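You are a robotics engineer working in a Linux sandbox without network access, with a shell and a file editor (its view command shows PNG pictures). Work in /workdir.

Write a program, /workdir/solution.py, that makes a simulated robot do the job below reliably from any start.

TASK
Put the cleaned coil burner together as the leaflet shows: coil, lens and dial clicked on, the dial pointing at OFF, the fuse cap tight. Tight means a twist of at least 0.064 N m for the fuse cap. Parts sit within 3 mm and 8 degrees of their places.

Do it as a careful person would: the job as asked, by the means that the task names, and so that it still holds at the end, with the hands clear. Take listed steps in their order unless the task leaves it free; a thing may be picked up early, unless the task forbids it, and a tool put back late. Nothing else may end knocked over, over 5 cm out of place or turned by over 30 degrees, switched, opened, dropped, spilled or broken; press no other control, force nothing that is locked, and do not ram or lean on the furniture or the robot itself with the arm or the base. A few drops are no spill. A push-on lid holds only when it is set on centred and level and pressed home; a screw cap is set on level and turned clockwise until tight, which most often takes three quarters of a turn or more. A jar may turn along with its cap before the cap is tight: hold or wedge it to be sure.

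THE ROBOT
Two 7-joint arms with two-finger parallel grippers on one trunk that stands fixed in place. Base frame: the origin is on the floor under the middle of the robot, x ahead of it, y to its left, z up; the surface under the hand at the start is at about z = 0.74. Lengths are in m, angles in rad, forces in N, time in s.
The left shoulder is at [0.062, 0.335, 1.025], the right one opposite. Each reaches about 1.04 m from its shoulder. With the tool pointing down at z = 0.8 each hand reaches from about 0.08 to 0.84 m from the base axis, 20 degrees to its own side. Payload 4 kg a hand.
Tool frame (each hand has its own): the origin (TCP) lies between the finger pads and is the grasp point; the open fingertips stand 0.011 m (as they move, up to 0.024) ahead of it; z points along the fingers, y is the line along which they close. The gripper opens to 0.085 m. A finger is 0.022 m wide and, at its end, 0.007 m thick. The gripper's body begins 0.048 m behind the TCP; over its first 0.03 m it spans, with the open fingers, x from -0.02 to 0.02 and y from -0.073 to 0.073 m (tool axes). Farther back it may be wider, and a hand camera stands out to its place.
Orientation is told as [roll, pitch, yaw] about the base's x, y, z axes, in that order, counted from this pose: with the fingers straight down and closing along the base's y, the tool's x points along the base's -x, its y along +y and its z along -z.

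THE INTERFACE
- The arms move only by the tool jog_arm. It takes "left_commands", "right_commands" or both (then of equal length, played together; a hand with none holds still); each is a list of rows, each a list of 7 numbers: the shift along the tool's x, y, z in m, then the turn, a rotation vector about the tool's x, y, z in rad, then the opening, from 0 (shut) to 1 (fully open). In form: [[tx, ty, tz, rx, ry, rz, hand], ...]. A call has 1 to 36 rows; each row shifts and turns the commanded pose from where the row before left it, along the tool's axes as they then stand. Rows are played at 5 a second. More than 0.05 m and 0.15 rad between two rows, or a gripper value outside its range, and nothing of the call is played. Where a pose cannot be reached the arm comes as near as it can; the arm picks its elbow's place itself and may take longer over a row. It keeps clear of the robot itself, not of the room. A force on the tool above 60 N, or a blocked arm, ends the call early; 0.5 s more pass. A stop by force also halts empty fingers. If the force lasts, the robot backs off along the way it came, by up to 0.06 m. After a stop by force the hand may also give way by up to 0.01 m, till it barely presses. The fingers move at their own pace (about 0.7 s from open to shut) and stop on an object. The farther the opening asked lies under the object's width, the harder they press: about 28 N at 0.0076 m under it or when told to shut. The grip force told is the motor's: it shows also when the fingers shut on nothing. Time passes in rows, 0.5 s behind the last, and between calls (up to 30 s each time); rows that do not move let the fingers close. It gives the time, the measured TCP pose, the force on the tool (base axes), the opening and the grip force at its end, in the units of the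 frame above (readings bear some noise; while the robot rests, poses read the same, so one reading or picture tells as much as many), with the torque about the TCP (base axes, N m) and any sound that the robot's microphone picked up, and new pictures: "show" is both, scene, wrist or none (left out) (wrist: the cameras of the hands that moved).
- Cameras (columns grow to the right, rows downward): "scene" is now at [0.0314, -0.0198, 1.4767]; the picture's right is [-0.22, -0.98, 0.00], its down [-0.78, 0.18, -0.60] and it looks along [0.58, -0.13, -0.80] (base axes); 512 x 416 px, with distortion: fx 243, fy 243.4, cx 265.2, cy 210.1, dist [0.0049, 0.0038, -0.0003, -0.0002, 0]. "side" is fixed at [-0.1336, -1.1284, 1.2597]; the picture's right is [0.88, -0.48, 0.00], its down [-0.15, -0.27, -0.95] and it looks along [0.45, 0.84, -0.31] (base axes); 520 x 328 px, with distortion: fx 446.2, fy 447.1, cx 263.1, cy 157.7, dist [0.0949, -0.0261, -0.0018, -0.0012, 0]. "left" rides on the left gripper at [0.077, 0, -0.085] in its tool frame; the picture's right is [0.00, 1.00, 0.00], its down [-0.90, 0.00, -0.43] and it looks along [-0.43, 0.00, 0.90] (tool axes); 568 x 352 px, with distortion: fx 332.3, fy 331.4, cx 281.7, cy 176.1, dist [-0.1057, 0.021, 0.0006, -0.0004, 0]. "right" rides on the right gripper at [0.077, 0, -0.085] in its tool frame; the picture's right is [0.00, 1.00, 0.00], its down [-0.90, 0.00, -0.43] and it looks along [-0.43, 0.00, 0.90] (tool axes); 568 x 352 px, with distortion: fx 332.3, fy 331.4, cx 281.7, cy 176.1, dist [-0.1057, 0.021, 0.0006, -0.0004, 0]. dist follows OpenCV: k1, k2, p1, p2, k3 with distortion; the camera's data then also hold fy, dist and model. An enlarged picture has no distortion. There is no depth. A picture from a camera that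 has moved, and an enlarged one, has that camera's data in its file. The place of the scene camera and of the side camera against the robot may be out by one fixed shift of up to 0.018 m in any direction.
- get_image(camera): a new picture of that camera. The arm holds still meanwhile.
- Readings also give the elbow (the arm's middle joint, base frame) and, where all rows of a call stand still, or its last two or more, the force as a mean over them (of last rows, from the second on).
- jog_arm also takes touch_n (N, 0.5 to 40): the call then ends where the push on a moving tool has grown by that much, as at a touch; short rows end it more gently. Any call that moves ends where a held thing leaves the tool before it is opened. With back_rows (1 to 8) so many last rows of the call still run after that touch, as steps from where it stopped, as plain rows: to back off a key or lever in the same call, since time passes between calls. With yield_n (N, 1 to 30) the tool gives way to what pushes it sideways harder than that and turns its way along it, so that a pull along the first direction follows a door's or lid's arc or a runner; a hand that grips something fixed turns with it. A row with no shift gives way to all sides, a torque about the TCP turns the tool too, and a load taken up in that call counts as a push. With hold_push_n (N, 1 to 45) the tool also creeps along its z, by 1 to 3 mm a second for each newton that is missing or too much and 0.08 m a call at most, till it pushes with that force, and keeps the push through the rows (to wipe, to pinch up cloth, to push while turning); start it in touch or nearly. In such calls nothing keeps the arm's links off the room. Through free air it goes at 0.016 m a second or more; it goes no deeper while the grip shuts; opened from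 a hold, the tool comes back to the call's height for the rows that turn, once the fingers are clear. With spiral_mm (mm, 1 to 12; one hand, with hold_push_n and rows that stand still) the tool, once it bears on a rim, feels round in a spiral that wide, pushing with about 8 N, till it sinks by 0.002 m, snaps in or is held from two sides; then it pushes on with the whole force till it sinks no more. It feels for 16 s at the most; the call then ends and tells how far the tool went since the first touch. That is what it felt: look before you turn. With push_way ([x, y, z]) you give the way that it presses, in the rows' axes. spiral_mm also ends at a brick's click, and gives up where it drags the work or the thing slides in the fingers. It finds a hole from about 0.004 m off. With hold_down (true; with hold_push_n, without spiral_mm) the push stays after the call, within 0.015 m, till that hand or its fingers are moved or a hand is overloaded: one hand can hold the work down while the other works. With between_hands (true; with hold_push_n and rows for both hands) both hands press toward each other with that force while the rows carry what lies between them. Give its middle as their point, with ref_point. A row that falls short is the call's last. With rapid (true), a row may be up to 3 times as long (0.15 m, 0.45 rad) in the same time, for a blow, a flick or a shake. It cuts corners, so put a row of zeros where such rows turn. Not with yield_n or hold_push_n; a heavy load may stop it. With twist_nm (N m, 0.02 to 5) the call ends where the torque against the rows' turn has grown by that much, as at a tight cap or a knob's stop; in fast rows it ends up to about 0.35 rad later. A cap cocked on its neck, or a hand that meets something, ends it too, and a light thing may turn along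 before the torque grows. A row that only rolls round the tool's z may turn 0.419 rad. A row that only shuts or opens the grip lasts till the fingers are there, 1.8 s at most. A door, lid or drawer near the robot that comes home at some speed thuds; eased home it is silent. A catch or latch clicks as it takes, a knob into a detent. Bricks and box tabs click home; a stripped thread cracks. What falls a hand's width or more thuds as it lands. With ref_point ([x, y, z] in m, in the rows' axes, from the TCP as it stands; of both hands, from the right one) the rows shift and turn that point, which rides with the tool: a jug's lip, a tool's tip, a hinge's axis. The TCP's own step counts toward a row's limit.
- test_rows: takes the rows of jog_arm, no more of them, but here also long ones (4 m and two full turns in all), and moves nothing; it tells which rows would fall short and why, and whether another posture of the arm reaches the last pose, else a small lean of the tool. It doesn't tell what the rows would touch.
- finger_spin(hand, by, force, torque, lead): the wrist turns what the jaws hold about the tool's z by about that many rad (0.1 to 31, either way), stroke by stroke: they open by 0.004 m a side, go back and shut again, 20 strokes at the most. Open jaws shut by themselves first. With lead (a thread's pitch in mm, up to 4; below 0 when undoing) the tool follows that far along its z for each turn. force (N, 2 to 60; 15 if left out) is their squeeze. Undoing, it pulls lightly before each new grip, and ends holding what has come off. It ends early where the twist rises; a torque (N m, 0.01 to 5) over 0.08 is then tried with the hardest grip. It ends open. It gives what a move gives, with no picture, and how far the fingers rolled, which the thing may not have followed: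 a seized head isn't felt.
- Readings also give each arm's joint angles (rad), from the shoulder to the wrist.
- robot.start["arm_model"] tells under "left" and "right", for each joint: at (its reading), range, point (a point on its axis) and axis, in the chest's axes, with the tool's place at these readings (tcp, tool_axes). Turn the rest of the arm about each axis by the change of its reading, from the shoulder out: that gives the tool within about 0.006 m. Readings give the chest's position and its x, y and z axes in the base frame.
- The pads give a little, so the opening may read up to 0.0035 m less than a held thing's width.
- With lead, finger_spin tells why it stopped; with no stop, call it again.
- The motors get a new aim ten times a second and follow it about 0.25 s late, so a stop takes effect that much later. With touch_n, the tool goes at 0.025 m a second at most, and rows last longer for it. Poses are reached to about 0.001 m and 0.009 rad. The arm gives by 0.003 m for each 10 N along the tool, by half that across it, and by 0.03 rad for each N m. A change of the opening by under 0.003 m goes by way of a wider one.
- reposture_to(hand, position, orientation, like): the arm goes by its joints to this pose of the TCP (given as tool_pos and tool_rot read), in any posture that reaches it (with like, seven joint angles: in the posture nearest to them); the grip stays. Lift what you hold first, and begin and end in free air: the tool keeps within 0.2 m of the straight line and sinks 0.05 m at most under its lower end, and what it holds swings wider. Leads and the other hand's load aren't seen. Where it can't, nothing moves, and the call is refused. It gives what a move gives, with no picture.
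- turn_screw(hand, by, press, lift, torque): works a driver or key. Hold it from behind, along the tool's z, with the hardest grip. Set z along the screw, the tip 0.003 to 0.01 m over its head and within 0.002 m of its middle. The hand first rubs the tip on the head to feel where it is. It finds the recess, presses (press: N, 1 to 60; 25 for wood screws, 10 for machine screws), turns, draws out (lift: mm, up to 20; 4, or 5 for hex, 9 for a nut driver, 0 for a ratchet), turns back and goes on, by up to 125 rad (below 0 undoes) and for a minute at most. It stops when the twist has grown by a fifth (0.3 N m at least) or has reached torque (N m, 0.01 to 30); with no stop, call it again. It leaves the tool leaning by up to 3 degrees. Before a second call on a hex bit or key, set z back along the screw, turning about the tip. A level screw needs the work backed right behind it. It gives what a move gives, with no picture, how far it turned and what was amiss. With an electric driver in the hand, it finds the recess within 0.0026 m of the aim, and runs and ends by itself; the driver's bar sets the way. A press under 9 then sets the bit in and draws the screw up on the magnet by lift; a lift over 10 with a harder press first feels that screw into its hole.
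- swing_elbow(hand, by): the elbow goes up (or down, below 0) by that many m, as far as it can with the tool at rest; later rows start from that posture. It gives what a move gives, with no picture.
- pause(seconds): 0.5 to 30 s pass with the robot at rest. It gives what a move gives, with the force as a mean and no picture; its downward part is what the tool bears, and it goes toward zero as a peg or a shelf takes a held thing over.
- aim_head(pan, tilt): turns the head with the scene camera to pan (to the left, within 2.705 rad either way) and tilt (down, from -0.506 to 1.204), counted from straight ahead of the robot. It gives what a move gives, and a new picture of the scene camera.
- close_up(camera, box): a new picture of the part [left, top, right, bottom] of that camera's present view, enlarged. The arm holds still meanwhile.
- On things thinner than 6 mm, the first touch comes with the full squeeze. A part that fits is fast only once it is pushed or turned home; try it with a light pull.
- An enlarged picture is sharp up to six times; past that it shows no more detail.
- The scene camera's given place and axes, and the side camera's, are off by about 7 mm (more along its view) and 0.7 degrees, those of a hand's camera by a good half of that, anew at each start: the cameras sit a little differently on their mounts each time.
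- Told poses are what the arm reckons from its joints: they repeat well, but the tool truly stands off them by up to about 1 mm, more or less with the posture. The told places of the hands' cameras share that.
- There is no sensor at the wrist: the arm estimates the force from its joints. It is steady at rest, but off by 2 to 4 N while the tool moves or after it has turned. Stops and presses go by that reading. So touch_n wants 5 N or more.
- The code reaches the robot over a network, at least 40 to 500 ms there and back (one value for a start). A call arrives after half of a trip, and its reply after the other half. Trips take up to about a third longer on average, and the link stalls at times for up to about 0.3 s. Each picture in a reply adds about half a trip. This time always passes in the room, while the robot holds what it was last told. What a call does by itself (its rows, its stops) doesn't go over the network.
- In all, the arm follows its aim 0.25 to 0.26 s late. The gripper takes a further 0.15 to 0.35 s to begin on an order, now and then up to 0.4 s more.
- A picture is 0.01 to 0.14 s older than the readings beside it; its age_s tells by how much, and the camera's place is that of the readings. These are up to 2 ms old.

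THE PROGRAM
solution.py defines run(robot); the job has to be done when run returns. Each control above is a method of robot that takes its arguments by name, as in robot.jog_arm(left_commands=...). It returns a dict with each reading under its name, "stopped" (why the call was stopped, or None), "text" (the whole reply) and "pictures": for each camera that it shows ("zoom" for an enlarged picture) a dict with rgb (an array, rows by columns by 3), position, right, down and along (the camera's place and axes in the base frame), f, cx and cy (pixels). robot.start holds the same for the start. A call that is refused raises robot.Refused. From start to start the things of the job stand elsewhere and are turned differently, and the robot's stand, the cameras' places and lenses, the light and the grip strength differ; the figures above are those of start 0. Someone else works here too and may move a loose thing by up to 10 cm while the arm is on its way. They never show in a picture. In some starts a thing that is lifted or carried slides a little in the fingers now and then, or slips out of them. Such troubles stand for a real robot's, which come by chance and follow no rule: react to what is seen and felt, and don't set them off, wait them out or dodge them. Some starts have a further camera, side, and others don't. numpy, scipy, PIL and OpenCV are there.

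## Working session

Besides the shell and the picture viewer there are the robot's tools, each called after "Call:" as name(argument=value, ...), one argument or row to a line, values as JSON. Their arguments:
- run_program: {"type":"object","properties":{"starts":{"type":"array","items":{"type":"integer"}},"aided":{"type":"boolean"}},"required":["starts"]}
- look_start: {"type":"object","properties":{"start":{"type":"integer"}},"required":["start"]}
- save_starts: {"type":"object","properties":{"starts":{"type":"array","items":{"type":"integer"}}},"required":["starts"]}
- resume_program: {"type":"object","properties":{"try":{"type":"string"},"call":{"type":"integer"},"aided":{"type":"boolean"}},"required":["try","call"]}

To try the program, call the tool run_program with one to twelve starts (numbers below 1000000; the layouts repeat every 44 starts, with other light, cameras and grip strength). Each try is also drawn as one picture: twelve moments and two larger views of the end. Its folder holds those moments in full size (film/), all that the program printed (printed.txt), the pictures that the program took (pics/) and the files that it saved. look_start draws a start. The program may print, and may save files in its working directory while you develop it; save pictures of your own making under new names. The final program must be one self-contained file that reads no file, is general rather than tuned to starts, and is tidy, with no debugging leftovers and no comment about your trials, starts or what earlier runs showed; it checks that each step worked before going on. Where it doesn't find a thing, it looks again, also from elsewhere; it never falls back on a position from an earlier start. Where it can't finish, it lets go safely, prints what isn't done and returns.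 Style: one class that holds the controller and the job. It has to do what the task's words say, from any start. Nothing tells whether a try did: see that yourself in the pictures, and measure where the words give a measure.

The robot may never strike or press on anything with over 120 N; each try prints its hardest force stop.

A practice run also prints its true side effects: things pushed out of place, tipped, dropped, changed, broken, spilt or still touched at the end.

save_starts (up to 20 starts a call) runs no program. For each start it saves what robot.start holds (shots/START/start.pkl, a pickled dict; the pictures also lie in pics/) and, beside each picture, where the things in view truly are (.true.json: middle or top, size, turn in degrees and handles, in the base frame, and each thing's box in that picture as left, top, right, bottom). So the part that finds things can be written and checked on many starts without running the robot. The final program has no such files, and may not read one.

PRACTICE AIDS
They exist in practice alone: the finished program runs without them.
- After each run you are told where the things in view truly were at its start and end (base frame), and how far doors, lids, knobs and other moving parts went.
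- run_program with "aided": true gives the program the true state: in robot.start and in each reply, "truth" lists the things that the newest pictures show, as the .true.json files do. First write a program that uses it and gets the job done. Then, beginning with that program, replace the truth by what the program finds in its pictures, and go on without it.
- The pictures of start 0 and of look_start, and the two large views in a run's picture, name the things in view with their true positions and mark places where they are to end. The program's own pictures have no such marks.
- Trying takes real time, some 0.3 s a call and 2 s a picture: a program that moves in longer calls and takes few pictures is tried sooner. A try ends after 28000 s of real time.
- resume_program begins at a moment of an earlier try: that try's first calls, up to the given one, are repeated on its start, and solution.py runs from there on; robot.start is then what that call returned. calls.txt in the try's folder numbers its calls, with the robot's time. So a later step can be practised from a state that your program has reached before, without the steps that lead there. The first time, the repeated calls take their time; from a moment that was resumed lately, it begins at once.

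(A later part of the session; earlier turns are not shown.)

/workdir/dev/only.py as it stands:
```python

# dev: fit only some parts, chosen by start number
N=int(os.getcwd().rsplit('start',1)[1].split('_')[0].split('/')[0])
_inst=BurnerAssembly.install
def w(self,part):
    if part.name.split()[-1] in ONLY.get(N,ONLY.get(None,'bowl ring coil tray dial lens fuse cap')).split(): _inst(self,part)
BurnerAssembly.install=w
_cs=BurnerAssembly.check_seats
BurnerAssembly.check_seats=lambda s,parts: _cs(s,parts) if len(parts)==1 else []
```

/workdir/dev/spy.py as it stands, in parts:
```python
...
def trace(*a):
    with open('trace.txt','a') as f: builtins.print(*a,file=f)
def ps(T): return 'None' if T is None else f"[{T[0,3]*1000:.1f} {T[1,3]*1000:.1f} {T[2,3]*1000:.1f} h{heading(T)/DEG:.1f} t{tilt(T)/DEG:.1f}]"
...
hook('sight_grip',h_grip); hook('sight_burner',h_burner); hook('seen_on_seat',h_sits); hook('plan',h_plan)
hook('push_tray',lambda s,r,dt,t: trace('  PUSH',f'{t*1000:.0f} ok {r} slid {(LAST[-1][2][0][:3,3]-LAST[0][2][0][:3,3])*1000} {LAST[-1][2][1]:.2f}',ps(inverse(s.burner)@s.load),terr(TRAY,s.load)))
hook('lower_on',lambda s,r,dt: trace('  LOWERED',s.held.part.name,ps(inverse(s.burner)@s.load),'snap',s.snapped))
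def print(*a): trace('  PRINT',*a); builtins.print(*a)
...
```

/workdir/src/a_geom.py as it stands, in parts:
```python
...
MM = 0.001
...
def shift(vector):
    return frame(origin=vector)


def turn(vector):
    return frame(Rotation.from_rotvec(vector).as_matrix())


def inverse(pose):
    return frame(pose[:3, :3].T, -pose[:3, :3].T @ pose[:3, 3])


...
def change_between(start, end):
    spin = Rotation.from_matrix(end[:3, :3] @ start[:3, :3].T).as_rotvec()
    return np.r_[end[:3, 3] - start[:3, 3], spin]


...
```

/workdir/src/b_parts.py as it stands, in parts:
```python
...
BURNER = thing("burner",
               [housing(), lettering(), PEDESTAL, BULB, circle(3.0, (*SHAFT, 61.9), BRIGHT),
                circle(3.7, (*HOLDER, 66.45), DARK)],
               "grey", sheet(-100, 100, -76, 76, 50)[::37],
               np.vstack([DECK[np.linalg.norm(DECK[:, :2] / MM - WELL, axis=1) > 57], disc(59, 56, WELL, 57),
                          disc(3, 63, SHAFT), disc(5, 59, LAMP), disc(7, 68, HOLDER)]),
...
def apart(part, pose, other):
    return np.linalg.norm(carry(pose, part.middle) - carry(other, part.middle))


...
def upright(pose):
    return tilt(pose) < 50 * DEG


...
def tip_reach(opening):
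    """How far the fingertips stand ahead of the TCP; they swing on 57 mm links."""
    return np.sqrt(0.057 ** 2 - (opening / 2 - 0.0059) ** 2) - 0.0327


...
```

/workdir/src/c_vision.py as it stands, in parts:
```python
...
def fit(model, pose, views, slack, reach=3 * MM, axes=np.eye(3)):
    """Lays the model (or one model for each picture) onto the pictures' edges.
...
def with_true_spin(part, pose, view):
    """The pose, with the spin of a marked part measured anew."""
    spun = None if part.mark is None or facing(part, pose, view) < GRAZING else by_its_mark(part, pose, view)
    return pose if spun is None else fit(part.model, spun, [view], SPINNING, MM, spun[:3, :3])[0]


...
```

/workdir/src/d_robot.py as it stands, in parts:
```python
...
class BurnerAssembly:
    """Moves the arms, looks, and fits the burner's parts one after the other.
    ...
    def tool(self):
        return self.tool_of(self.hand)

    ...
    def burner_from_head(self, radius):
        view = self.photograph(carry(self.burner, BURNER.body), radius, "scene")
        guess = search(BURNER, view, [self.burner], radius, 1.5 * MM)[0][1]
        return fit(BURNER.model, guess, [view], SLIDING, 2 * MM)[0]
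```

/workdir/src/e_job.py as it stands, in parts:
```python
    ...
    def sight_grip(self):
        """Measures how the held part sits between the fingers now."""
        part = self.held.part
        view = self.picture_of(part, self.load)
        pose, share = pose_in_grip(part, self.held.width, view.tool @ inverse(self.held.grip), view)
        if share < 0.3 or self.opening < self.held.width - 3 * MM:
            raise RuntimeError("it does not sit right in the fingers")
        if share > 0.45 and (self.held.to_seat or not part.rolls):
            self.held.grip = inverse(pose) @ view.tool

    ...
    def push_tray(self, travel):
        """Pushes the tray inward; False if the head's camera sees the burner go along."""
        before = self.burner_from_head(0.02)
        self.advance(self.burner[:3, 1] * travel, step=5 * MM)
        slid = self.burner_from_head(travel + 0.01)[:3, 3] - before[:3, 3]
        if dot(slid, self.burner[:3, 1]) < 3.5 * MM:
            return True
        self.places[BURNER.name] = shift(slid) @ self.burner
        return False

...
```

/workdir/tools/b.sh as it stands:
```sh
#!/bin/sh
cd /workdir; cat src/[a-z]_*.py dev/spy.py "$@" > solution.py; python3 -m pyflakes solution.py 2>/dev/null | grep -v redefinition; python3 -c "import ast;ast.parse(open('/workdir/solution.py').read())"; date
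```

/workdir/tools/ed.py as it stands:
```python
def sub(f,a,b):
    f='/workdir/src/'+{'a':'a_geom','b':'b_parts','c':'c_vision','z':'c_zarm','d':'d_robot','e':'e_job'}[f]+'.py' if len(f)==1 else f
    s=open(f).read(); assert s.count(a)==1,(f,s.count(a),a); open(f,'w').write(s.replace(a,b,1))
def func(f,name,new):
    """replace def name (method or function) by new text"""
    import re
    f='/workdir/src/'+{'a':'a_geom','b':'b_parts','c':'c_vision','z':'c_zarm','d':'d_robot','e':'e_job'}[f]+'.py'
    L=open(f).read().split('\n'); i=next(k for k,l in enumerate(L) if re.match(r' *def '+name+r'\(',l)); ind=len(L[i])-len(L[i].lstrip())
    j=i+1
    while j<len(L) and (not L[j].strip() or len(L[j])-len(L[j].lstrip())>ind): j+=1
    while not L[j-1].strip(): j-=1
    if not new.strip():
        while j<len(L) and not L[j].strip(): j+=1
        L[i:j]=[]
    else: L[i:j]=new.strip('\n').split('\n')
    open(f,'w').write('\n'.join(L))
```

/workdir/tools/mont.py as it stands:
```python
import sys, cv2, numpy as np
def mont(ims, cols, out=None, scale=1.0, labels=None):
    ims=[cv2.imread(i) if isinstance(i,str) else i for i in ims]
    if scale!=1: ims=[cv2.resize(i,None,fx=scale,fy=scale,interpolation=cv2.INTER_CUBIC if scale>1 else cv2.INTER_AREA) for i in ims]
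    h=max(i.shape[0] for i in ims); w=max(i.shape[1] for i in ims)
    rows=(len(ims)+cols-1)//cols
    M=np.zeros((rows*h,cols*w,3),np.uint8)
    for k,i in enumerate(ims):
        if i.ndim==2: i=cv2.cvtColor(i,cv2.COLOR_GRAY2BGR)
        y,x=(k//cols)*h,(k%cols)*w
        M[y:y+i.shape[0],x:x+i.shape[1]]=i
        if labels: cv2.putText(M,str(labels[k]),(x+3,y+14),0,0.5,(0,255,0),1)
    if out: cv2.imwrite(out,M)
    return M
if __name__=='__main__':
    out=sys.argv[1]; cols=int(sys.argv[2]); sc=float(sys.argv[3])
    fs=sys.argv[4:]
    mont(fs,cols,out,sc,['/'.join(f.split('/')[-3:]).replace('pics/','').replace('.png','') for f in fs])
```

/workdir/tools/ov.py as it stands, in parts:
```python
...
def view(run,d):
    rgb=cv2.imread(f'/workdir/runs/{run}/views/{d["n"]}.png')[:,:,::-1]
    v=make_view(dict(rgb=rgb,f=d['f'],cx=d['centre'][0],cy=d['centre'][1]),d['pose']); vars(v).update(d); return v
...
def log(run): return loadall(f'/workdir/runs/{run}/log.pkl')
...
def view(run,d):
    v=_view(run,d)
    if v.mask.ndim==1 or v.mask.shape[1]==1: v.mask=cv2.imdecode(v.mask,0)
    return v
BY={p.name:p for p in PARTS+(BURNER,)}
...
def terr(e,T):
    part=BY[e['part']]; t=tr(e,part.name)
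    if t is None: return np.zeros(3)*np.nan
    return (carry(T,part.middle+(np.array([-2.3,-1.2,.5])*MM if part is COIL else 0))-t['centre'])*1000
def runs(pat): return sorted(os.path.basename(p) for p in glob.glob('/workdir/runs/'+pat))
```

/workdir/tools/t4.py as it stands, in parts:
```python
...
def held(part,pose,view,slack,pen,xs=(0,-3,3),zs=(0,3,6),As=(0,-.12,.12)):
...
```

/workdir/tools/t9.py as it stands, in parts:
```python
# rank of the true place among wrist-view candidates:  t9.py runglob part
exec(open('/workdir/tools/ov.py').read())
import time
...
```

```bash
cd /workdir && python3 - <<'E'
import re,glob
n=0
for f in sorted(glob.glob('runs/01[1-6]*/trace.txt')):
    for l in open(f):
        m=re.match(r'  GRIP (\d+) (.*?) ([\d.]+)/([\d.]+) \[(.*?)\] (.*)',l)
        if m:
            d=[float(x) for x in m[5].split(',')]; n+=1
            if max(map(abs,d[:3]))>1.8 or max(map(abs,d[3:]))>40: print(f[5:-10],l.strip()[:130])
        if 'left the tool' in l and 'PRINT' in l or 'no longer' in l: print(f[5:-10],l.strip()[:80])
print(n)
E
```

```text
011_start0 PRINT The trim ring: it no longer lies where it was seen.
011_start0 PRINT The heating coil: stopped in row 8 (right hand): the held thing left the t
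011_start0 PRINT The heating coil: stopped in row 10 (right hand): the held thing left the 
011_start0 GRIP 160 crumb tray 0.76/0.76 [1.1, 0.0, -0.3, -0.4, 45.9, 0.3] err(0.3 1.1 1.5 t5 h0)
011_start0 GRIP 179 crumb tray 0.72/0.80 [2.2, -0.2, -2.5, -1.1, 23.6, 10.7] err(-0.2 -0.4 0.3 t0 h-1)
011_start3 GRIP 213 lamp lens 0.63/0.73 [-0.8, 0.6, -0.1, 0.6, -115.2, 1.3] err(0.3 0.3 -1.0 t1)
011_start3 GRIP 235 fuse 0.80/0.90 [-6.1, -0.2, 4.9, -0.4, -72.9, -0.1] err(2.3 3.2 -4.3 t1)
012_start2 GRIP 199 heating coil 0.23/0.31 [-3.5, 0.3, 3.4, 0.4, -2.8, 5.3] err(-0.4 2.8 -3.3 t1 h-0)
012_start2 GRIP 209 heating coil 0.32/0.44 [-4.8, -0.4, 5.2, -1.0, -53.1, 0.1] err(0.2 7.4 -9.1 t1 h-0)
013_start7 PRINT The fuse: it no longer lies where it was seen.
013_start7 PRINT The fuse: it no longer lies where it was seen.
014_start14 PRINT The trim ring: stopped in row 18 (left hand): the held thing left the tool
014_start14 GRIP 89 trim ring 0.66/0.67 [-0.1, -0.7, 0.3, -2.4, 55.9, 3.7] err(0.4 0.0 -4.8 t4)
014_start7 PRINT The drip bowl: it no longer lies where it was seen.
014_start7 PRINT The trim ring: stopped in row 8 (left hand): the held thing left the tool;
014_start7 PRINT The heat dial: it no longer lies where it was seen.
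014_start7 PRINT The heat dial: it no longer lies where it was seen.
014_start7 PRINT The heat dial: it no longer lies where it was seen.
014_start7 PRINT The heat dial: it no longer lies where it was seen.
014_start7 PRINT The heat dial: it no longer lies where it was seen.
015_start11 GRIP 338 lamp lens 0.35/0.49 [-0.7, -0.1, 2.2, -0.0, 1.5, -0.0] err(-2.1 -0.4 -2.7 t0)
015_start11 GRIP 384 fuse 0.85/0.91 [-0.9, -0.1, 2.1, 0.1, 18.9, -0.1] err(-0.1 2.0 -2.6 t1)
015_start4 PRINT The drip bowl: it no longer lies where it was seen.
015_start4 PRINT The heating coil: it no longer lies where it was seen.
015_start4 GRIP 598 fuse 0.68/0.81 [-3.0, 0.2, 2.6, 0.0, -35.1, 3.9] err(1.8 -2.4 -3.2 t1)
015_start6 PRINT The heating coil: it no longer lies where it was seen.
015_start6 PRINT The fuse: it no longer lies where it was seen.
015_start7 GRIP 126 heat dial 0.67/0.95 [-2.7, -0.2, 1.6, -0.6, -99.4, -18.8] err(-2.5 -0.0 -2.3 t90 h-90)
015_start7 GRIP 156 heat dial 0.56/0.67 [-1.4, -0.0, 1.0, -0.1, 80.1, 0.6] err(-0.2 0.9 -0.6 t90 h90)
015_start7 PRINT The heat dial: it no longer lies where it was seen.
015_start7 PRINT The heat dial: it no longer lies where it was seen.
015_start7 PRINT The heat dial: it no longer lies where it was seen.
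015_start7 GRIP 314 heat dial 0.60/0.74 [1.8, -0.0, -1.3, 0.0, -47.1, 2.5] err(0.1 0.1 0.6 t90 h-91)
015_start7 GRIP 401 heat dial 0.72/0.79 [-0.9, -0.1, -0.6, 0.0, 65.8, 0.1] err(-0.3 -1.2 0.3 t90 h-89)
015_start8 GRIP 384 heat dial 0.59/0.73 [1.6, -0.1, -2.0, -0.8, -0.4, -6.5] err(-0.6 -0.1 1.2 t0 h0)
016_start11 PRINT The drip bowl: stopped in row 7 (left hand): the held thing left the tool;
016_start11 PRINT The crumb tray: stopped in row 13 (right hand): the held thing left the to
016_start11 GRIP 227 heat dial 0.52/0.73 [-1.1, 0.1, 0.7, 45.5, -60.2, 234.3] err(-0.6 0.4 0.6 t2 h-3)
346
```

```bash
cd /workdir && cat > /tmp/e11.py <<'E'
exec(open('/workdir/tools/ed.py').read())
func('z','pose_in_grip','''
def pose_in_grip(part, width, expected, view):
    """Where a held part is seen, and how well that matches. A slide or pivot is believed only if it fits much better."""
    pinch = view.tool @ shift(Z * (tip_reach(width) - 6 * MM))
    firm, loose = (np.array([0.5 * MM, 0.3 * MM, z * MM, 0.004, part.sway, 0.02]) for z in (0.7, 8))
    fits = [(0, *fit(part.model, expected, [view], firm, 2 * MM, pinch[:3, :3]))]
    for slide, pivot in product((-3, 0, 3, 6, 9), (0, -1, 1, -2, 2)):
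        slipped = pinch @ shift(Z * slide * MM) @ turn(Y * 2.5 * part.sway * pivot) @ inverse(pinch) @ expected
        fits.append((0.1 + 0.06 * abs(pivot), *fit(part.model, slipped, [view], loose, 2 * MM, pinch[:3, :3])))
    _, pose, share = max(fits, key=lambda found: found[2] - found[0])
    return with_true_spin(part, pose, view), share
''')
E
python3 /tmp/e11.py; cat > tools/t10.py <<'E'
# in-hand estimates on logged views, also with pretended slides
exec(open('/workdir/tools/ov.py').read())
import multiprocessing as mp,time
from collections import defaultdict
def job(a):
    run,e=a; v=view(run,e['view']); p=BY[e['part']]; t=time.time()
    T,s=pose_in_grip(p,p.width,e['guess'],v); t=time.time()-t; d=change_between(inverse(v.tool)@e['guess'],inverse(v.tool)@T)*1000
    pinch=v.tool@shift(Z*(tip_reach(p.width)-6*MM)); out=[]
    for sl in (shift(Z*.0015),shift(Z*.0045),turn(Y*.12*(1 if v.n%2 else -1))):
        T2,s2=pose_in_grip(p,p.width,pinch@inverse(sl)@inverse(pinch)@e['guess'],v); out.append(np.linalg.norm((T2-T)[:2,3])*1000 if not sl[0,2] else np.linalg.norm(change_between(T,T2)[3:])*1000)
    return run,v.n,p.name,s,d,terr(e,T),out,t
J=[]
for run in runs('01[2-9]_*'):
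    last=-9
    for e in log(run):
        if e['kind']=='grip' and upright(e['guess']):
            if e['n']-last>8: J.append((run,e))
            last=e['n']
R=mp.Pool(2).map(job,J); G=defaultdict(list)
for r in R:
    G[r[2]].append(r)
    if np.abs(r[4][:3]).max()>1.3 or r[3]<.5: print(*r[:3],round(r[3],2),r[4].round(1),r[5].round(1))
for k,g in G.items(): print(k,len(g),'share',np.percentile([r[3] for r in g],[0,50]),'xy',np.percentile([np.linalg.norm(r[5][:2]) for r in g],[50,100]),'pivot',np.percentile([r[4][4] for r in g],[0,50,100]).round(),'slides',*np.percentile([r[6] for r in g],[50,100],axis=0).T.round(1),round(np.mean([r[7] for r in g]),1))
E
OMP_NUM_THREADS=1 python3 tools/t10.py
```

```text
012_start2 209 heating coil 0.44 [-0.1  0.   0.1  0.2 -6.3  1.1] [-0.2  4.3 -3.7]
015_start11 334 lamp lens 0.31 [ 0.3 -0.1  0.3 -0.  -0.2  0. ] [-0.3 -0.  -0.9]
015_start6 383 lamp lens 0.32 [ 0.1  0.1  0.1  0.  -0.1  0. ] [-1.   0.3 -0.5]
015_start8 429 lamp lens 0.48 [-0.1  0.1  0.   0.1  0.3 -0.9] [-1.1 -0.9 -1. ]
heat dial 18 share [0.52 0.78] xy [0.88 1.97] pivot [-25.  -5.  43.] slides [0.3 1. ] [0.2 1.7] [ 54.7 107.8] 0.4
fuse 13 share [0.68 0.82] xy [0.82 1.96] pivot [-2.  7. 18.] slides [0.5 0.8] [0.1 1.7] [ 10.4 156.5] 0.5
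fuse cap 17 share [0.64 0.75] xy [0.99 1.61] pivot [-2.  3.  6.] slides [0.2 0.3] [0.1 0.2] [118.1 123.9] 0.3
lamp lens 14 share [0.31 0.63] xy [0.85 1.61] pivot [-3. -0.  1.] slides [0.5 0.7] [0.1 1.7] [119.8 121. ] 0.3
heating coil 19 share [0.44 0.68] xy [0.48 4.34] pivot [-8.  0.  3.] slides [0.1 0.4] [0. 1.] [  3.1 139.3] 0.5
drip bowl 16 share [0.9  0.92] xy [0.54 1.39] pivot [-4.  1.  3.] slides [0. 0.] [0. 0.] [0.2 1.4] 0.4
trim ring 17 share [0.66 0.85] xy [0.64 1.39] pivot [-6. -1. 56.] slides [0.1 0.2] [0.  0.1] [0.9 5.9] 0.4
crumb tray 16 share [0.65 0.83] xy [0.87 1.48] pivot [ 1.  9. 27.] slides [0.2 0.5] [0.  0.2] [  1.6 138.6] 0.4
```

```bash
cd /workdir && cat > /tmp/e12.py <<'E'
exec(open('/workdir/tools/ed.py').read())
sub('e','if share < 0.3 or self.opening < self.held.width - 3 * MM:','if share < 0.2 or self.opening < self.held.width - 3 * MM:')
sub('e','''        before = self.burner_from_head(0.02)
''','''        before = self.burner_from_head(0.12)
        if apart(BURNER, before, self.burner) > 6 * MM:
            raise RuntimeError("the burner is not where it was")
''')
sub('/workdir/dev/spy.py',"{LAST[-1][2][1]:.2f}',ps(inverse(s.burner)@s.load)","{LAST[-1][2][1]:.2f} off {apart(BURNER,LAST[0][2][0],s.burner)*1000:.1f}',ps(inverse(s.burner)@s.load)")
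E
python3 /tmp/e12.py
cat > dev/bias.py <<'E'

# dev: hold a part wrongly the first time. BIAS={start:{part:(dx,dy,rx)}} (mm, rad; part's frame)
_sg=BurnerAssembly.sight_grip; FIRST={}
def w(self):
    h=self.held; b=BIAS.get(N,{}).get(h.part.name.split()[-1])
    if not b or not h.to_seat or FIRST.setdefault(h.part.name,h) is not h: return _sg(self)
    B=shift([b[0]*MM,b[1]*MM,0])@turn(X*b[2])@turn(Z*(b[3] if len(b)>3 else 0))
    if getattr(h,'biased',0): h.grip=inverse(B)@h.grip
    _sg(self); h.grip=B@h.grip; h.biased=1
BurnerAssembly.sight_grip=w
E
cat > dev/cfg.py <<'E'
ONLY={0:'fuse cap',1:'fuse cap',2:'dial lens fuse cap'}
DROP={}
BIAS={0:{'fuse':(2.5,0,0),'cap':(0,0,.13)},1:{'fuse':(0,0,.13),'cap':(0,0,.28)},2:{'dial':(0,0,0,.3),'lens':(0,0,.15),'fuse':(6,0,0),'cap':(3.5,0,0)},
 9:{'bowl':(4,0,0),'ring':(0,4,0),'coil':(3,0,0),'dial':(3,0,0),'lens':(0,3,0),'fuse':(0,4,0),'cap':(0,6,0)},
 12:{'bowl':(0,0,.12),'ring':(0,0,.1),'coil':(0,0,0,.12),'tray':(0,4,.1),'dial':(0,0,.14)},
 13:{'bowl':(8,0,0),'ring':(7,0,0),'coil':(0,6,0),'dial':(7,0,0),'lens':(6,0,0)}}
SLIP={}; SEED=0
E
tools/b.sh dev/cfg.py dev/only.py dev/bias.py
```

```text
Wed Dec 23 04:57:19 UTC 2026
```

Call:
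run_program(
  starts=[0,1,2,9,12,13],
  aided=true,
)

```text
start 0: the program ran to its end; ended at 45 s after 21 calls; force stops 0; side effects: none; picture: runs/017_start0/film.png
truly, at the start (base frame, m): drip bowl middle [0.347, 0.138, 0.759], turned 119.0 degrees; trim ring middle [0.521, 0.104, 0.755], turned -90.0 degrees; crumb tray middle [0.372, -0.36, 0.762], turned -6.0 degrees; heating coil middle [0.554, -0.272, 0.76], turned -54.0 degrees; heat dial middle [0.333, -0.096, 0.76], turned -35.0 degrees; lamp lens middle [0.347, 0.022, 0.757], turned -14.0 degrees; fuse cap middle [0.364, -0.192, 0.763], turned -70.0 degrees; sesame tin middle [0.556, -0.46, 0.759], turned -82.0 degrees; starch packet middle [0.471, -0.503, 0.758], turned -85.0 degrees; ginger tin middle [0.561, -0.54, 0.76], turned -102.0 degrees; mirin flask middle [0.391, -0.505, 0.756], turned -94.0 degrees; coil burner middle [0.502, -0.096, 0.784], turned -90.0 degrees; tamari flask middle [0.316, -0.505, 0.756], turned -87.0 degrees; bamboo board middle [0.451, -0.096, 0.752], turned -90.0 degrees; brown carton left top flap middle [0.496, -0.675, 0.748], turned to 0.0 degrees (shut 90.0, open 0.0); white cruet middle [0.666, 0.119, 0.778], turned -50.0 degrees
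truly, at the end (base frame, m): drip bowl middle [0.347, 0.138, 0.759], turned 119.0 degrees; trim ring middle [0.521, 0.104, 0.755], turned -90.0 degrees; fuse middle [0.331, -0.231, 0.766], turned -90.0 degrees; crumb tray middle [0.372, -0.36, 0.762], turned -6.0 degrees; heating coil middle [0.554, -0.272, 0.76], turned -54.0 degrees; heat dial middle [0.333, -0.096, 0.76], turned -35.0 degrees; lamp lens middle [0.347, 0.022, 0.757], turned -14.0 degrees; fuse cap middle [0.364, -0.192, 0.763], turned -70.0 degrees; dinner tray middle [0.394, 0.384, 0.749], turned -90.0 degrees; mirin flask middle [0.391, -0.505, 0.756], turned -94.0 degrees; tamari flask middle [0.316, -0.505, 0.756], turned -87.0 degrees; starch packet middle [0.471, -0.503, 0.758], turned -85.0 degrees; sesame tin middle [0.556, -0.46, 0.759], turned -82.0 degrees; blue napkin middle [0.594, 0.354, 0.761], its own corners [[0.541, 0.468, 0.741], [0.585, 0.364, 0.741], [0.635, 0.258, 0.741], [0.639, 0.41, 0.742]], 21% lying open; ginger tin middle [0.561, -0.54, 0.76], turned -102.0 degrees; coil burner middle [0.502, -0.096, 0.784], turned -90.0 degrees
truly, parts that move: brown carton left top flap turns from 90 (shut) to 0 (open) degrees: 0 at the start, 0 to 0 on the way, 0 at the end; brown carton left wall turns from 90 (shut) to 0 (open) degrees: 2 at the start, 2 to 2 on the way, 2 at the end; brown carton left bottom flap turns from 90 (shut) to 0 (open) degrees: 0 at the start, 0 to 0 on the way, 0 at the end
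Stopped: 'burner'.
Not fitted: drip bowl, trim ring, heating coil, crumb tray, heat dial, lamp lens, fuse, fuse cap.

start 1: the program ran to its end; ended at 46 s after 33 calls; force stops 0; side effects: none; picture: runs/017_start1/film.png
truly, at the start (base frame, m): drip bowl middle [0.356, 0.204, 0.759], turned -90.0 degrees; trim ring middle [0.536, 0.232, 0.755], turned 11.0 degrees; fuse middle [0.331, -0.131, 0.766], turned -90.0 degrees; crumb tray middle [0.336, -0.248, 0.762], turned -50.0 degrees; heating coil middle [0.567, -0.162, 0.76], turned 174.0 degrees; heat dial middle [0.348, -0.009, 0.76], turned 5.0 degrees; lamp lens middle [0.351, 0.056, 0.757], turned -95.0 degrees; fuse cap middle [0.263, -0.05, 0.753], turned -164.0 degrees; sesame tin middle [0.556, -0.36, 0.759], turned -82.0 degrees; starch packet middle [0.471, -0.403, 0.758], turned -85.0 degrees; mirin flask middle [0.391, -0.405, 0.756], turned -94.0 degrees; ginger tin middle [0.561, -0.44, 0.76], turned -102.0 degrees; coil burner middle [0.502, 0.004, 0.784], turned -90.0 degrees; tamari flask middle [0.316, -0.405, 0.756], turned -87.0 degrees; bamboo board middle [0.451, 0.004, 0.752], turned -90.0 degrees; white cruet middle [0.666, 0.219, 0.778], turned -50.0 degrees
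truly, at the end (base frame, m): drip bowl middle [0.356, 0.204, 0.759], turned -90.0 degrees; trim ring middle [0.536, 0.232, 0.755], turned 11.0 degrees; fuse middle [0.331, -0.131, 0.766], turned -90.0 degrees; crumb tray middle [0.336, -0.248, 0.762], turned -50.0 degrees; heating coil middle [0.567, -0.162, 0.76], turned 174.0 degrees; heat dial middle [0.348, -0.009, 0.76], turned 5.0 degrees; lamp lens middle [0.351, 0.056, 0.757], turned -95.0 degrees; fuse cap middle [0.263, -0.05, 0.753], turned -164.0 degrees; mirin flask middle [0.391, -0.405, 0.756], turned -94.0 degrees; tamari flask middle [0.316, -0.405, 0.756], turned -87.0 degrees; starch packet middle [0.471, -0.403, 0.758], turned -85.0 degrees; dinner tray middle [0.394, 0.484, 0.749], turned -90.0 degrees; sesame tin middle [0.556, -0.36, 0.759], turned -82.0 degrees; ginger tin middle [0.561, -0.44, 0.76], turned -102.0 degrees; brown carton left bottom flap middle [0.336, -0.575, 0.748], turned to 0.0 degrees (shut 90.0, open 0.0); brown carton left wall middle [0.416, -0.575, 0.748], turned to 2.0 degrees (shut 90.0, open 0.0)
truly, parts that move: brown carton left bottom flap turns from 90 (shut) to 0 (open) degrees: 0 at the start, 0 to 0 on the way, 0 at the end; brown carton left wall turns from 90 (shut) to 0 (open) degrees: 2 at the start, 2 to 2 on the way, 2 at the end
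Stopped: 'burner'.
Not fitted: drip bowl, trim ring, heating coil, crumb tray, heat dial, lamp lens, fuse, fuse cap.

start 2: the program ran to its end; ended at 30 s after 21 calls; force stops 0; side effects: none; picture: runs/017_start2/film.png
truly, at the start (base frame, m): drip bowl middle [0.28, 0.126, 0.759], turned -22.0 degrees; trim ring middle [0.471, 0.154, 0.755], turned -90.0 degrees; fuse middle [0.281, -0.181, 0.766], turned -90.0 degrees; crumb tray middle [0.295, -0.287, 0.762], turned -146.0 degrees; heating coil middle [0.476, -0.214, 0.76], turned -16.0 degrees; heat dial middle [0.269, -0.031, 0.76], turned 65.0 degrees; lamp lens middle [0.239, 0.015, 0.757], turned 144.0 degrees; fuse cap middle [0.263, -0.142, 0.763], turned -48.0 degrees; sesame tin middle [0.506, -0.41, 0.759], turned -82.0 degrees; starch packet middle [0.421, -0.453, 0.758], turned -85.0 degrees; mirin flask middle [0.341, -0.455, 0.756], turned -94.0 degrees; ginger tin middle [0.511, -0.49, 0.76], turned -102.0 degrees; coil burner middle [0.452, -0.046, 0.784], turned -90.0 degrees; tamari flask middle [0.266, -0.455, 0.756], turned -87.0 degrees; white cruet middle [0.616, 0.169, 0.778], turned -50.0 degrees; green teacup middle [0.624, 0.089, 0.773], turned -90.0 degrees
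truly, at the end (base frame, m): drip bowl middle [0.28, 0.126, 0.759], turned -22.0 degrees; trim ring middle [0.471, 0.154, 0.755], turned -90.0 degrees; fuse middle [0.281, -0.181, 0.766], turned -90.0 degrees; crumb tray middle [0.295, -0.287, 0.762], turned -146.0 degrees; heating coil middle [0.476, -0.214, 0.76], turned -16.0 degrees; heat dial middle [0.269, -0.031, 0.76], turned 65.0 degrees; lamp lens middle [0.239, 0.015, 0.757], turned 144.0 degrees; fuse cap middle [0.263, -0.142, 0.763], turned -48.0 degrees; mirin flask middle [0.341, -0.455, 0.756], turned -94.0 degrees; starch packet middle [0.421, -0.453, 0.758], turned -85.0 degrees; dinner tray middle [0.344, 0.434, 0.749], turned -90.0 degrees; tamari flask middle [0.266, -0.455, 0.756], turned -87.0 degrees; sesame tin middle [0.506, -0.41, 0.759], turned -82.0 degrees; blue napkin middle [0.544, 0.404, 0.761], its own corners [[0.491, 0.518, 0.741], [0.535, 0.414, 0.741], [0.585, 0.308, 0.741], [0.589, 0.46, 0.742]], 21% lying open; ginger tin middle [0.511, -0.49, 0.76], turned -102.0 degrees; brown carton left wall middle [0.366, -0.625, 0.748], turned to 2.0 degrees (shut 90.0, open 0.0)
truly, parts that move: brown carton left wall turns from 90 (shut) to 0 (open) degrees: 2 at the start, 2 to 2 on the way, 2 at the end
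Stopped: 'burner'.
Not fitted: drip bowl, trim ring, heating coil, crumb tray, heat dial, lamp lens, fuse, fuse cap.

start 9: the program ran to its end; ended at 37 s after 33 calls; force stops 0; side effects: none; picture: runs/017_start9/film.png
truly, at the start (base frame, m): drip bowl middle [0.356, 0.204, 0.759], turned -90.0 degrees; trim ring middle [0.521, 0.204, 0.755], turned -90.0 degrees; fuse middle [0.331, -0.131, 0.766], turned -90.0 degrees; crumb tray middle [0.387, -0.216, 0.762], turned -90.0 degrees; heating coil middle [0.534, -0.218, 0.76], turned -83.0 degrees; heat dial middle [0.301, 0.031, 0.76], turned -117.0 degrees; lamp lens middle [0.407, 0.12, 0.757], turned -93.0 degrees; fuse cap middle [0.365, -0.016, 0.763], turned -167.0 degrees; sesame tin middle [0.556, -0.36, 0.759], turned -82.0 degrees; coil burner middle [0.502, 0.004, 0.784], turned -90.0 degrees; starch packet middle [0.471, -0.403, 0.758], turned -85.0 degrees; bamboo board middle [0.451, 0.004, 0.752], turned -90.0 degrees; mirin flask middle [0.391, -0.405, 0.756], turned -94.0 degrees; ginger tin middle [0.561, -0.44, 0.76], turned -102.0 degrees; burner leaflet middle [0.824, -0.087, 0.873], turned -91.0 degrees; tamari flask middle [0.316, -0.405, 0.756], turned -87.0 degrees
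truly, at the end (base frame, m): drip bowl middle [0.356, 0.204, 0.759], turned -90.0 degrees; trim ring middle [0.521, 0.204, 0.755], turned -90.0 degrees; fuse middle [0.331, -0.131, 0.766], turned -90.0 degrees; crumb tray middle [0.387, -0.216, 0.762], turned -90.0 degrees; heating coil middle [0.534, -0.218, 0.76], turned -83.0 degrees; heat dial middle [0.301, 0.031, 0.76], turned -117.0 degrees; lamp lens middle [0.407, 0.12, 0.757], turned -93.0 degrees; fuse cap middle [0.365, -0.016, 0.763], turned -167.0 degrees; mirin flask middle [0.391, -0.405, 0.756], turned -94.0 degrees; tamari flask middle [0.316, -0.405, 0.756], turned -87.0 degrees; starch packet middle [0.471, -0.403, 0.758], turned -85.0 degrees; dinner tray middle [0.394, 0.484, 0.749], turned -90.0 degrees; sesame tin middle [0.556, -0.36, 0.759], turned -82.0 degrees; ginger tin middle [0.561, -0.44, 0.76], turned -102.0 degrees; brown carton left bottom flap middle [0.336, -0.575, 0.748], turned to 0.0 degrees (shut 90.0, open 0.0); brown carton left wall middle [0.416, -0.575, 0.748], turned to 2.0 degrees (shut 90.0, open 0.0)
truly, parts that move: brown carton left bottom flap turns from 90 (shut) to 0 (open) degrees: 0 at the start, 0 to 0 on the way, 0 at the end; brown carton left wall turns from 90 (shut) to 0 (open) degrees: 2 at the start, 2 to 2 on the way, 2 at the end
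Stopped: 'burner'.
Not fitted: drip bowl, trim ring, heating coil, crumb tray, heat dial, lamp lens, fuse, fuse cap.

start 12: the program ran to its end; ended at 36 s after 33 calls; force stops 0; side effects: none; picture: runs/017_start12/film.png
truly, at the start (base frame, m): drip bowl middle [0.371, 0.345, 0.759], turned 68.0 degrees; trim ring middle [0.571, 0.304, 0.755], turned -90.0 degrees; fuse middle [0.381, -0.031, 0.766], turned -90.0 degrees; crumb tray middle [0.387, -0.127, 0.762], turned 129.0 degrees; heating coil middle [0.617, -0.15, 0.76], turned -98.0 degrees; heat dial middle [0.372, 0.083, 0.76], turned -7.0 degrees; lamp lens middle [0.442, 0.218, 0.757], turned 63.0 degrees; fuse cap middle [0.352, 0.035, 0.763], turned 28.0 degrees; coil burner middle [0.552, 0.104, 0.784], turned -90.0 degrees; bamboo board middle [0.501, 0.104, 0.752], turned -90.0 degrees; tamari flask middle [0.366, -0.305, 0.756], turned -87.0 degrees; mirin flask middle [0.441, -0.305, 0.756], turned -94.0 degrees
truly, at the end (base frame, m): drip bowl middle [0.371, 0.345, 0.759], turned 68.0 degrees; trim ring middle [0.571, 0.304, 0.755], turned -90.0 degrees; fuse middle [0.381, -0.031, 0.766], turned -90.0 degrees; crumb tray middle [0.387, -0.127, 0.762], turned 129.0 degrees; heating coil middle [0.617, -0.15, 0.76], turned -98.0 degrees; heat dial middle [0.372, 0.083, 0.76], turned -7.0 degrees; lamp lens middle [0.442, 0.218, 0.757], turned 63.0 degrees; fuse cap middle [0.352, 0.035, 0.763], turned 28.0 degrees; tamari flask middle [0.366, -0.305, 0.756], turned -87.0 degrees; mirin flask middle [0.441, -0.305, 0.756], turned -94.0 degrees; brown carton left bottom flap middle [0.386, -0.475, 0.748], turned to 0.0 degrees (shut 90.0, open 0.0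); brown carton left wall middle [0.466, -0.475, 0.748], turned to 2.0 degrees (shut 90.0, open 0.0); brown carton front bottom flap middle [0.382, -0.505, 0.742], turned to 0.0 degrees (shut 90.0, open 0.0); starch packet middle [0.521, -0.303, 0.758], turned -85.0 degrees; brown carton middle [0.466, -0.505, 0.742], turned -90.0 degrees; dinner tray middle [0.444, 0.584, 0.749], turned -90.0 degrees
truly, parts that move: brown carton left bottom flap turns from 90 (shut) to 0 (open) degrees: 0 at the start, 0 to 0 on the way, 0 at the end; brown carton front bottom flap turns from 90 (shut) to 0 (open) degrees: 0 at the start, 0 to 0 on the way, 0 at the end; brown carton left wall turns from 90 (shut) to 0 (open) degrees: 2 at the start, 2 to 2 on the way, 2 at the end
Stopped: 'burner'.
Not fitted: drip bowl, trim ring, heating coil, crumb tray, heat dial, lamp lens, fuse, fuse cap.

start 13: the program ran to its end; ended at 26 s after 21 calls; force stops 0; side effects: none; picture: runs/017_start13/film.png
truly, at the start (base frame, m): drip bowl middle [0.262, 0.166, 0.759], turned -33.0 degrees; trim ring middle [0.471, 0.154, 0.755], turned -90.0 degrees; fuse middle [0.281, -0.181, 0.766], turned -90.0 degrees; crumb tray middle [0.279, -0.273, 0.762], turned 15.0 degrees; heating coil middle [0.506, -0.274, 0.76], turned -96.0 degrees; heat dial middle [0.246, -0.055, 0.76], turned -138.0 degrees; lamp lens middle [0.304, 0.039, 0.757], turned -5.0 degrees; fuse cap middle [0.24, -0.141, 0.763], turned -57.0 degrees; green teacup middle [0.624, 0.089, 0.773], turned -90.0 degrees; white cruet middle [0.616, 0.169, 0.778], turned -50.0 degrees; coil burner middle [0.452, -0.046, 0.784], turned -90.0 degrees; yellow shaker middle [0.611, 0.239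, 0.766], turned -90.0 degrees; bamboo board middle [0.401, -0.046, 0.752], turned -90.0 degrees; sesame tin middle [0.506, -0.41, 0.759], turned -82.0 degrees; starch packet middle [0.421, -0.453, 0.758], turned -85.0 degrees; burner leaflet middle [0.771, -0.118, 0.873], turned -92.0 degrees
truly, at the end (base frame, m): drip bowl middle [0.262, 0.166, 0.759], turned -33.0 degrees; trim ring middle [0.471, 0.154, 0.755], turned -90.0 degrees; fuse middle [0.281, -0.181, 0.766], turned -90.0 degrees; crumb tray middle [0.279, -0.273, 0.762], turned 15.0 degrees; heating coil middle [0.506, -0.274, 0.76], turned -96.0 degrees; heat dial middle [0.246, -0.055, 0.76], turned -138.0 degrees; lamp lens middle [0.304, 0.039, 0.757], turned -5.0 degrees; fuse cap middle [0.24, -0.141, 0.763], turned -57.0 degrees; mirin flask middle [0.341, -0.455, 0.756], turned -94.0 degrees; starch packet middle [0.421, -0.453, 0.758], turned -85.0 degrees; dinner tray middle [0.344, 0.434, 0.749], turned -90.0 degrees; tamari flask middle [0.266, -0.455, 0.756], turned -87.0 degrees; sesame tin middle [0.506, -0.41, 0.759], turned -82.0 degrees; blue napkin middle [0.544, 0.404, 0.761], its own corners [[0.491, 0.518, 0.741], [0.535, 0.414, 0.741], [0.585, 0.308, 0.741], [0.589, 0.46, 0.742]], 21% lying open; ginger tin middle [0.511, -0.49, 0.76], turned -102.0 degrees; brown carton left wall middle [0.366, -0.625, 0.748], turned to 2.0 degrees (shut 90.0, open 0.0)
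truly, parts that move: brown carton left wall turns from 90 (shut) to 0 (open) degrees: 2 at the start, 2 to 2 on the way, 2 at the end
Stopped: 'burner'.
Not fitted: drip bowl, trim ring, heating coil, crumb tray, heat dial, lamp lens, fuse, fuse cap.
```

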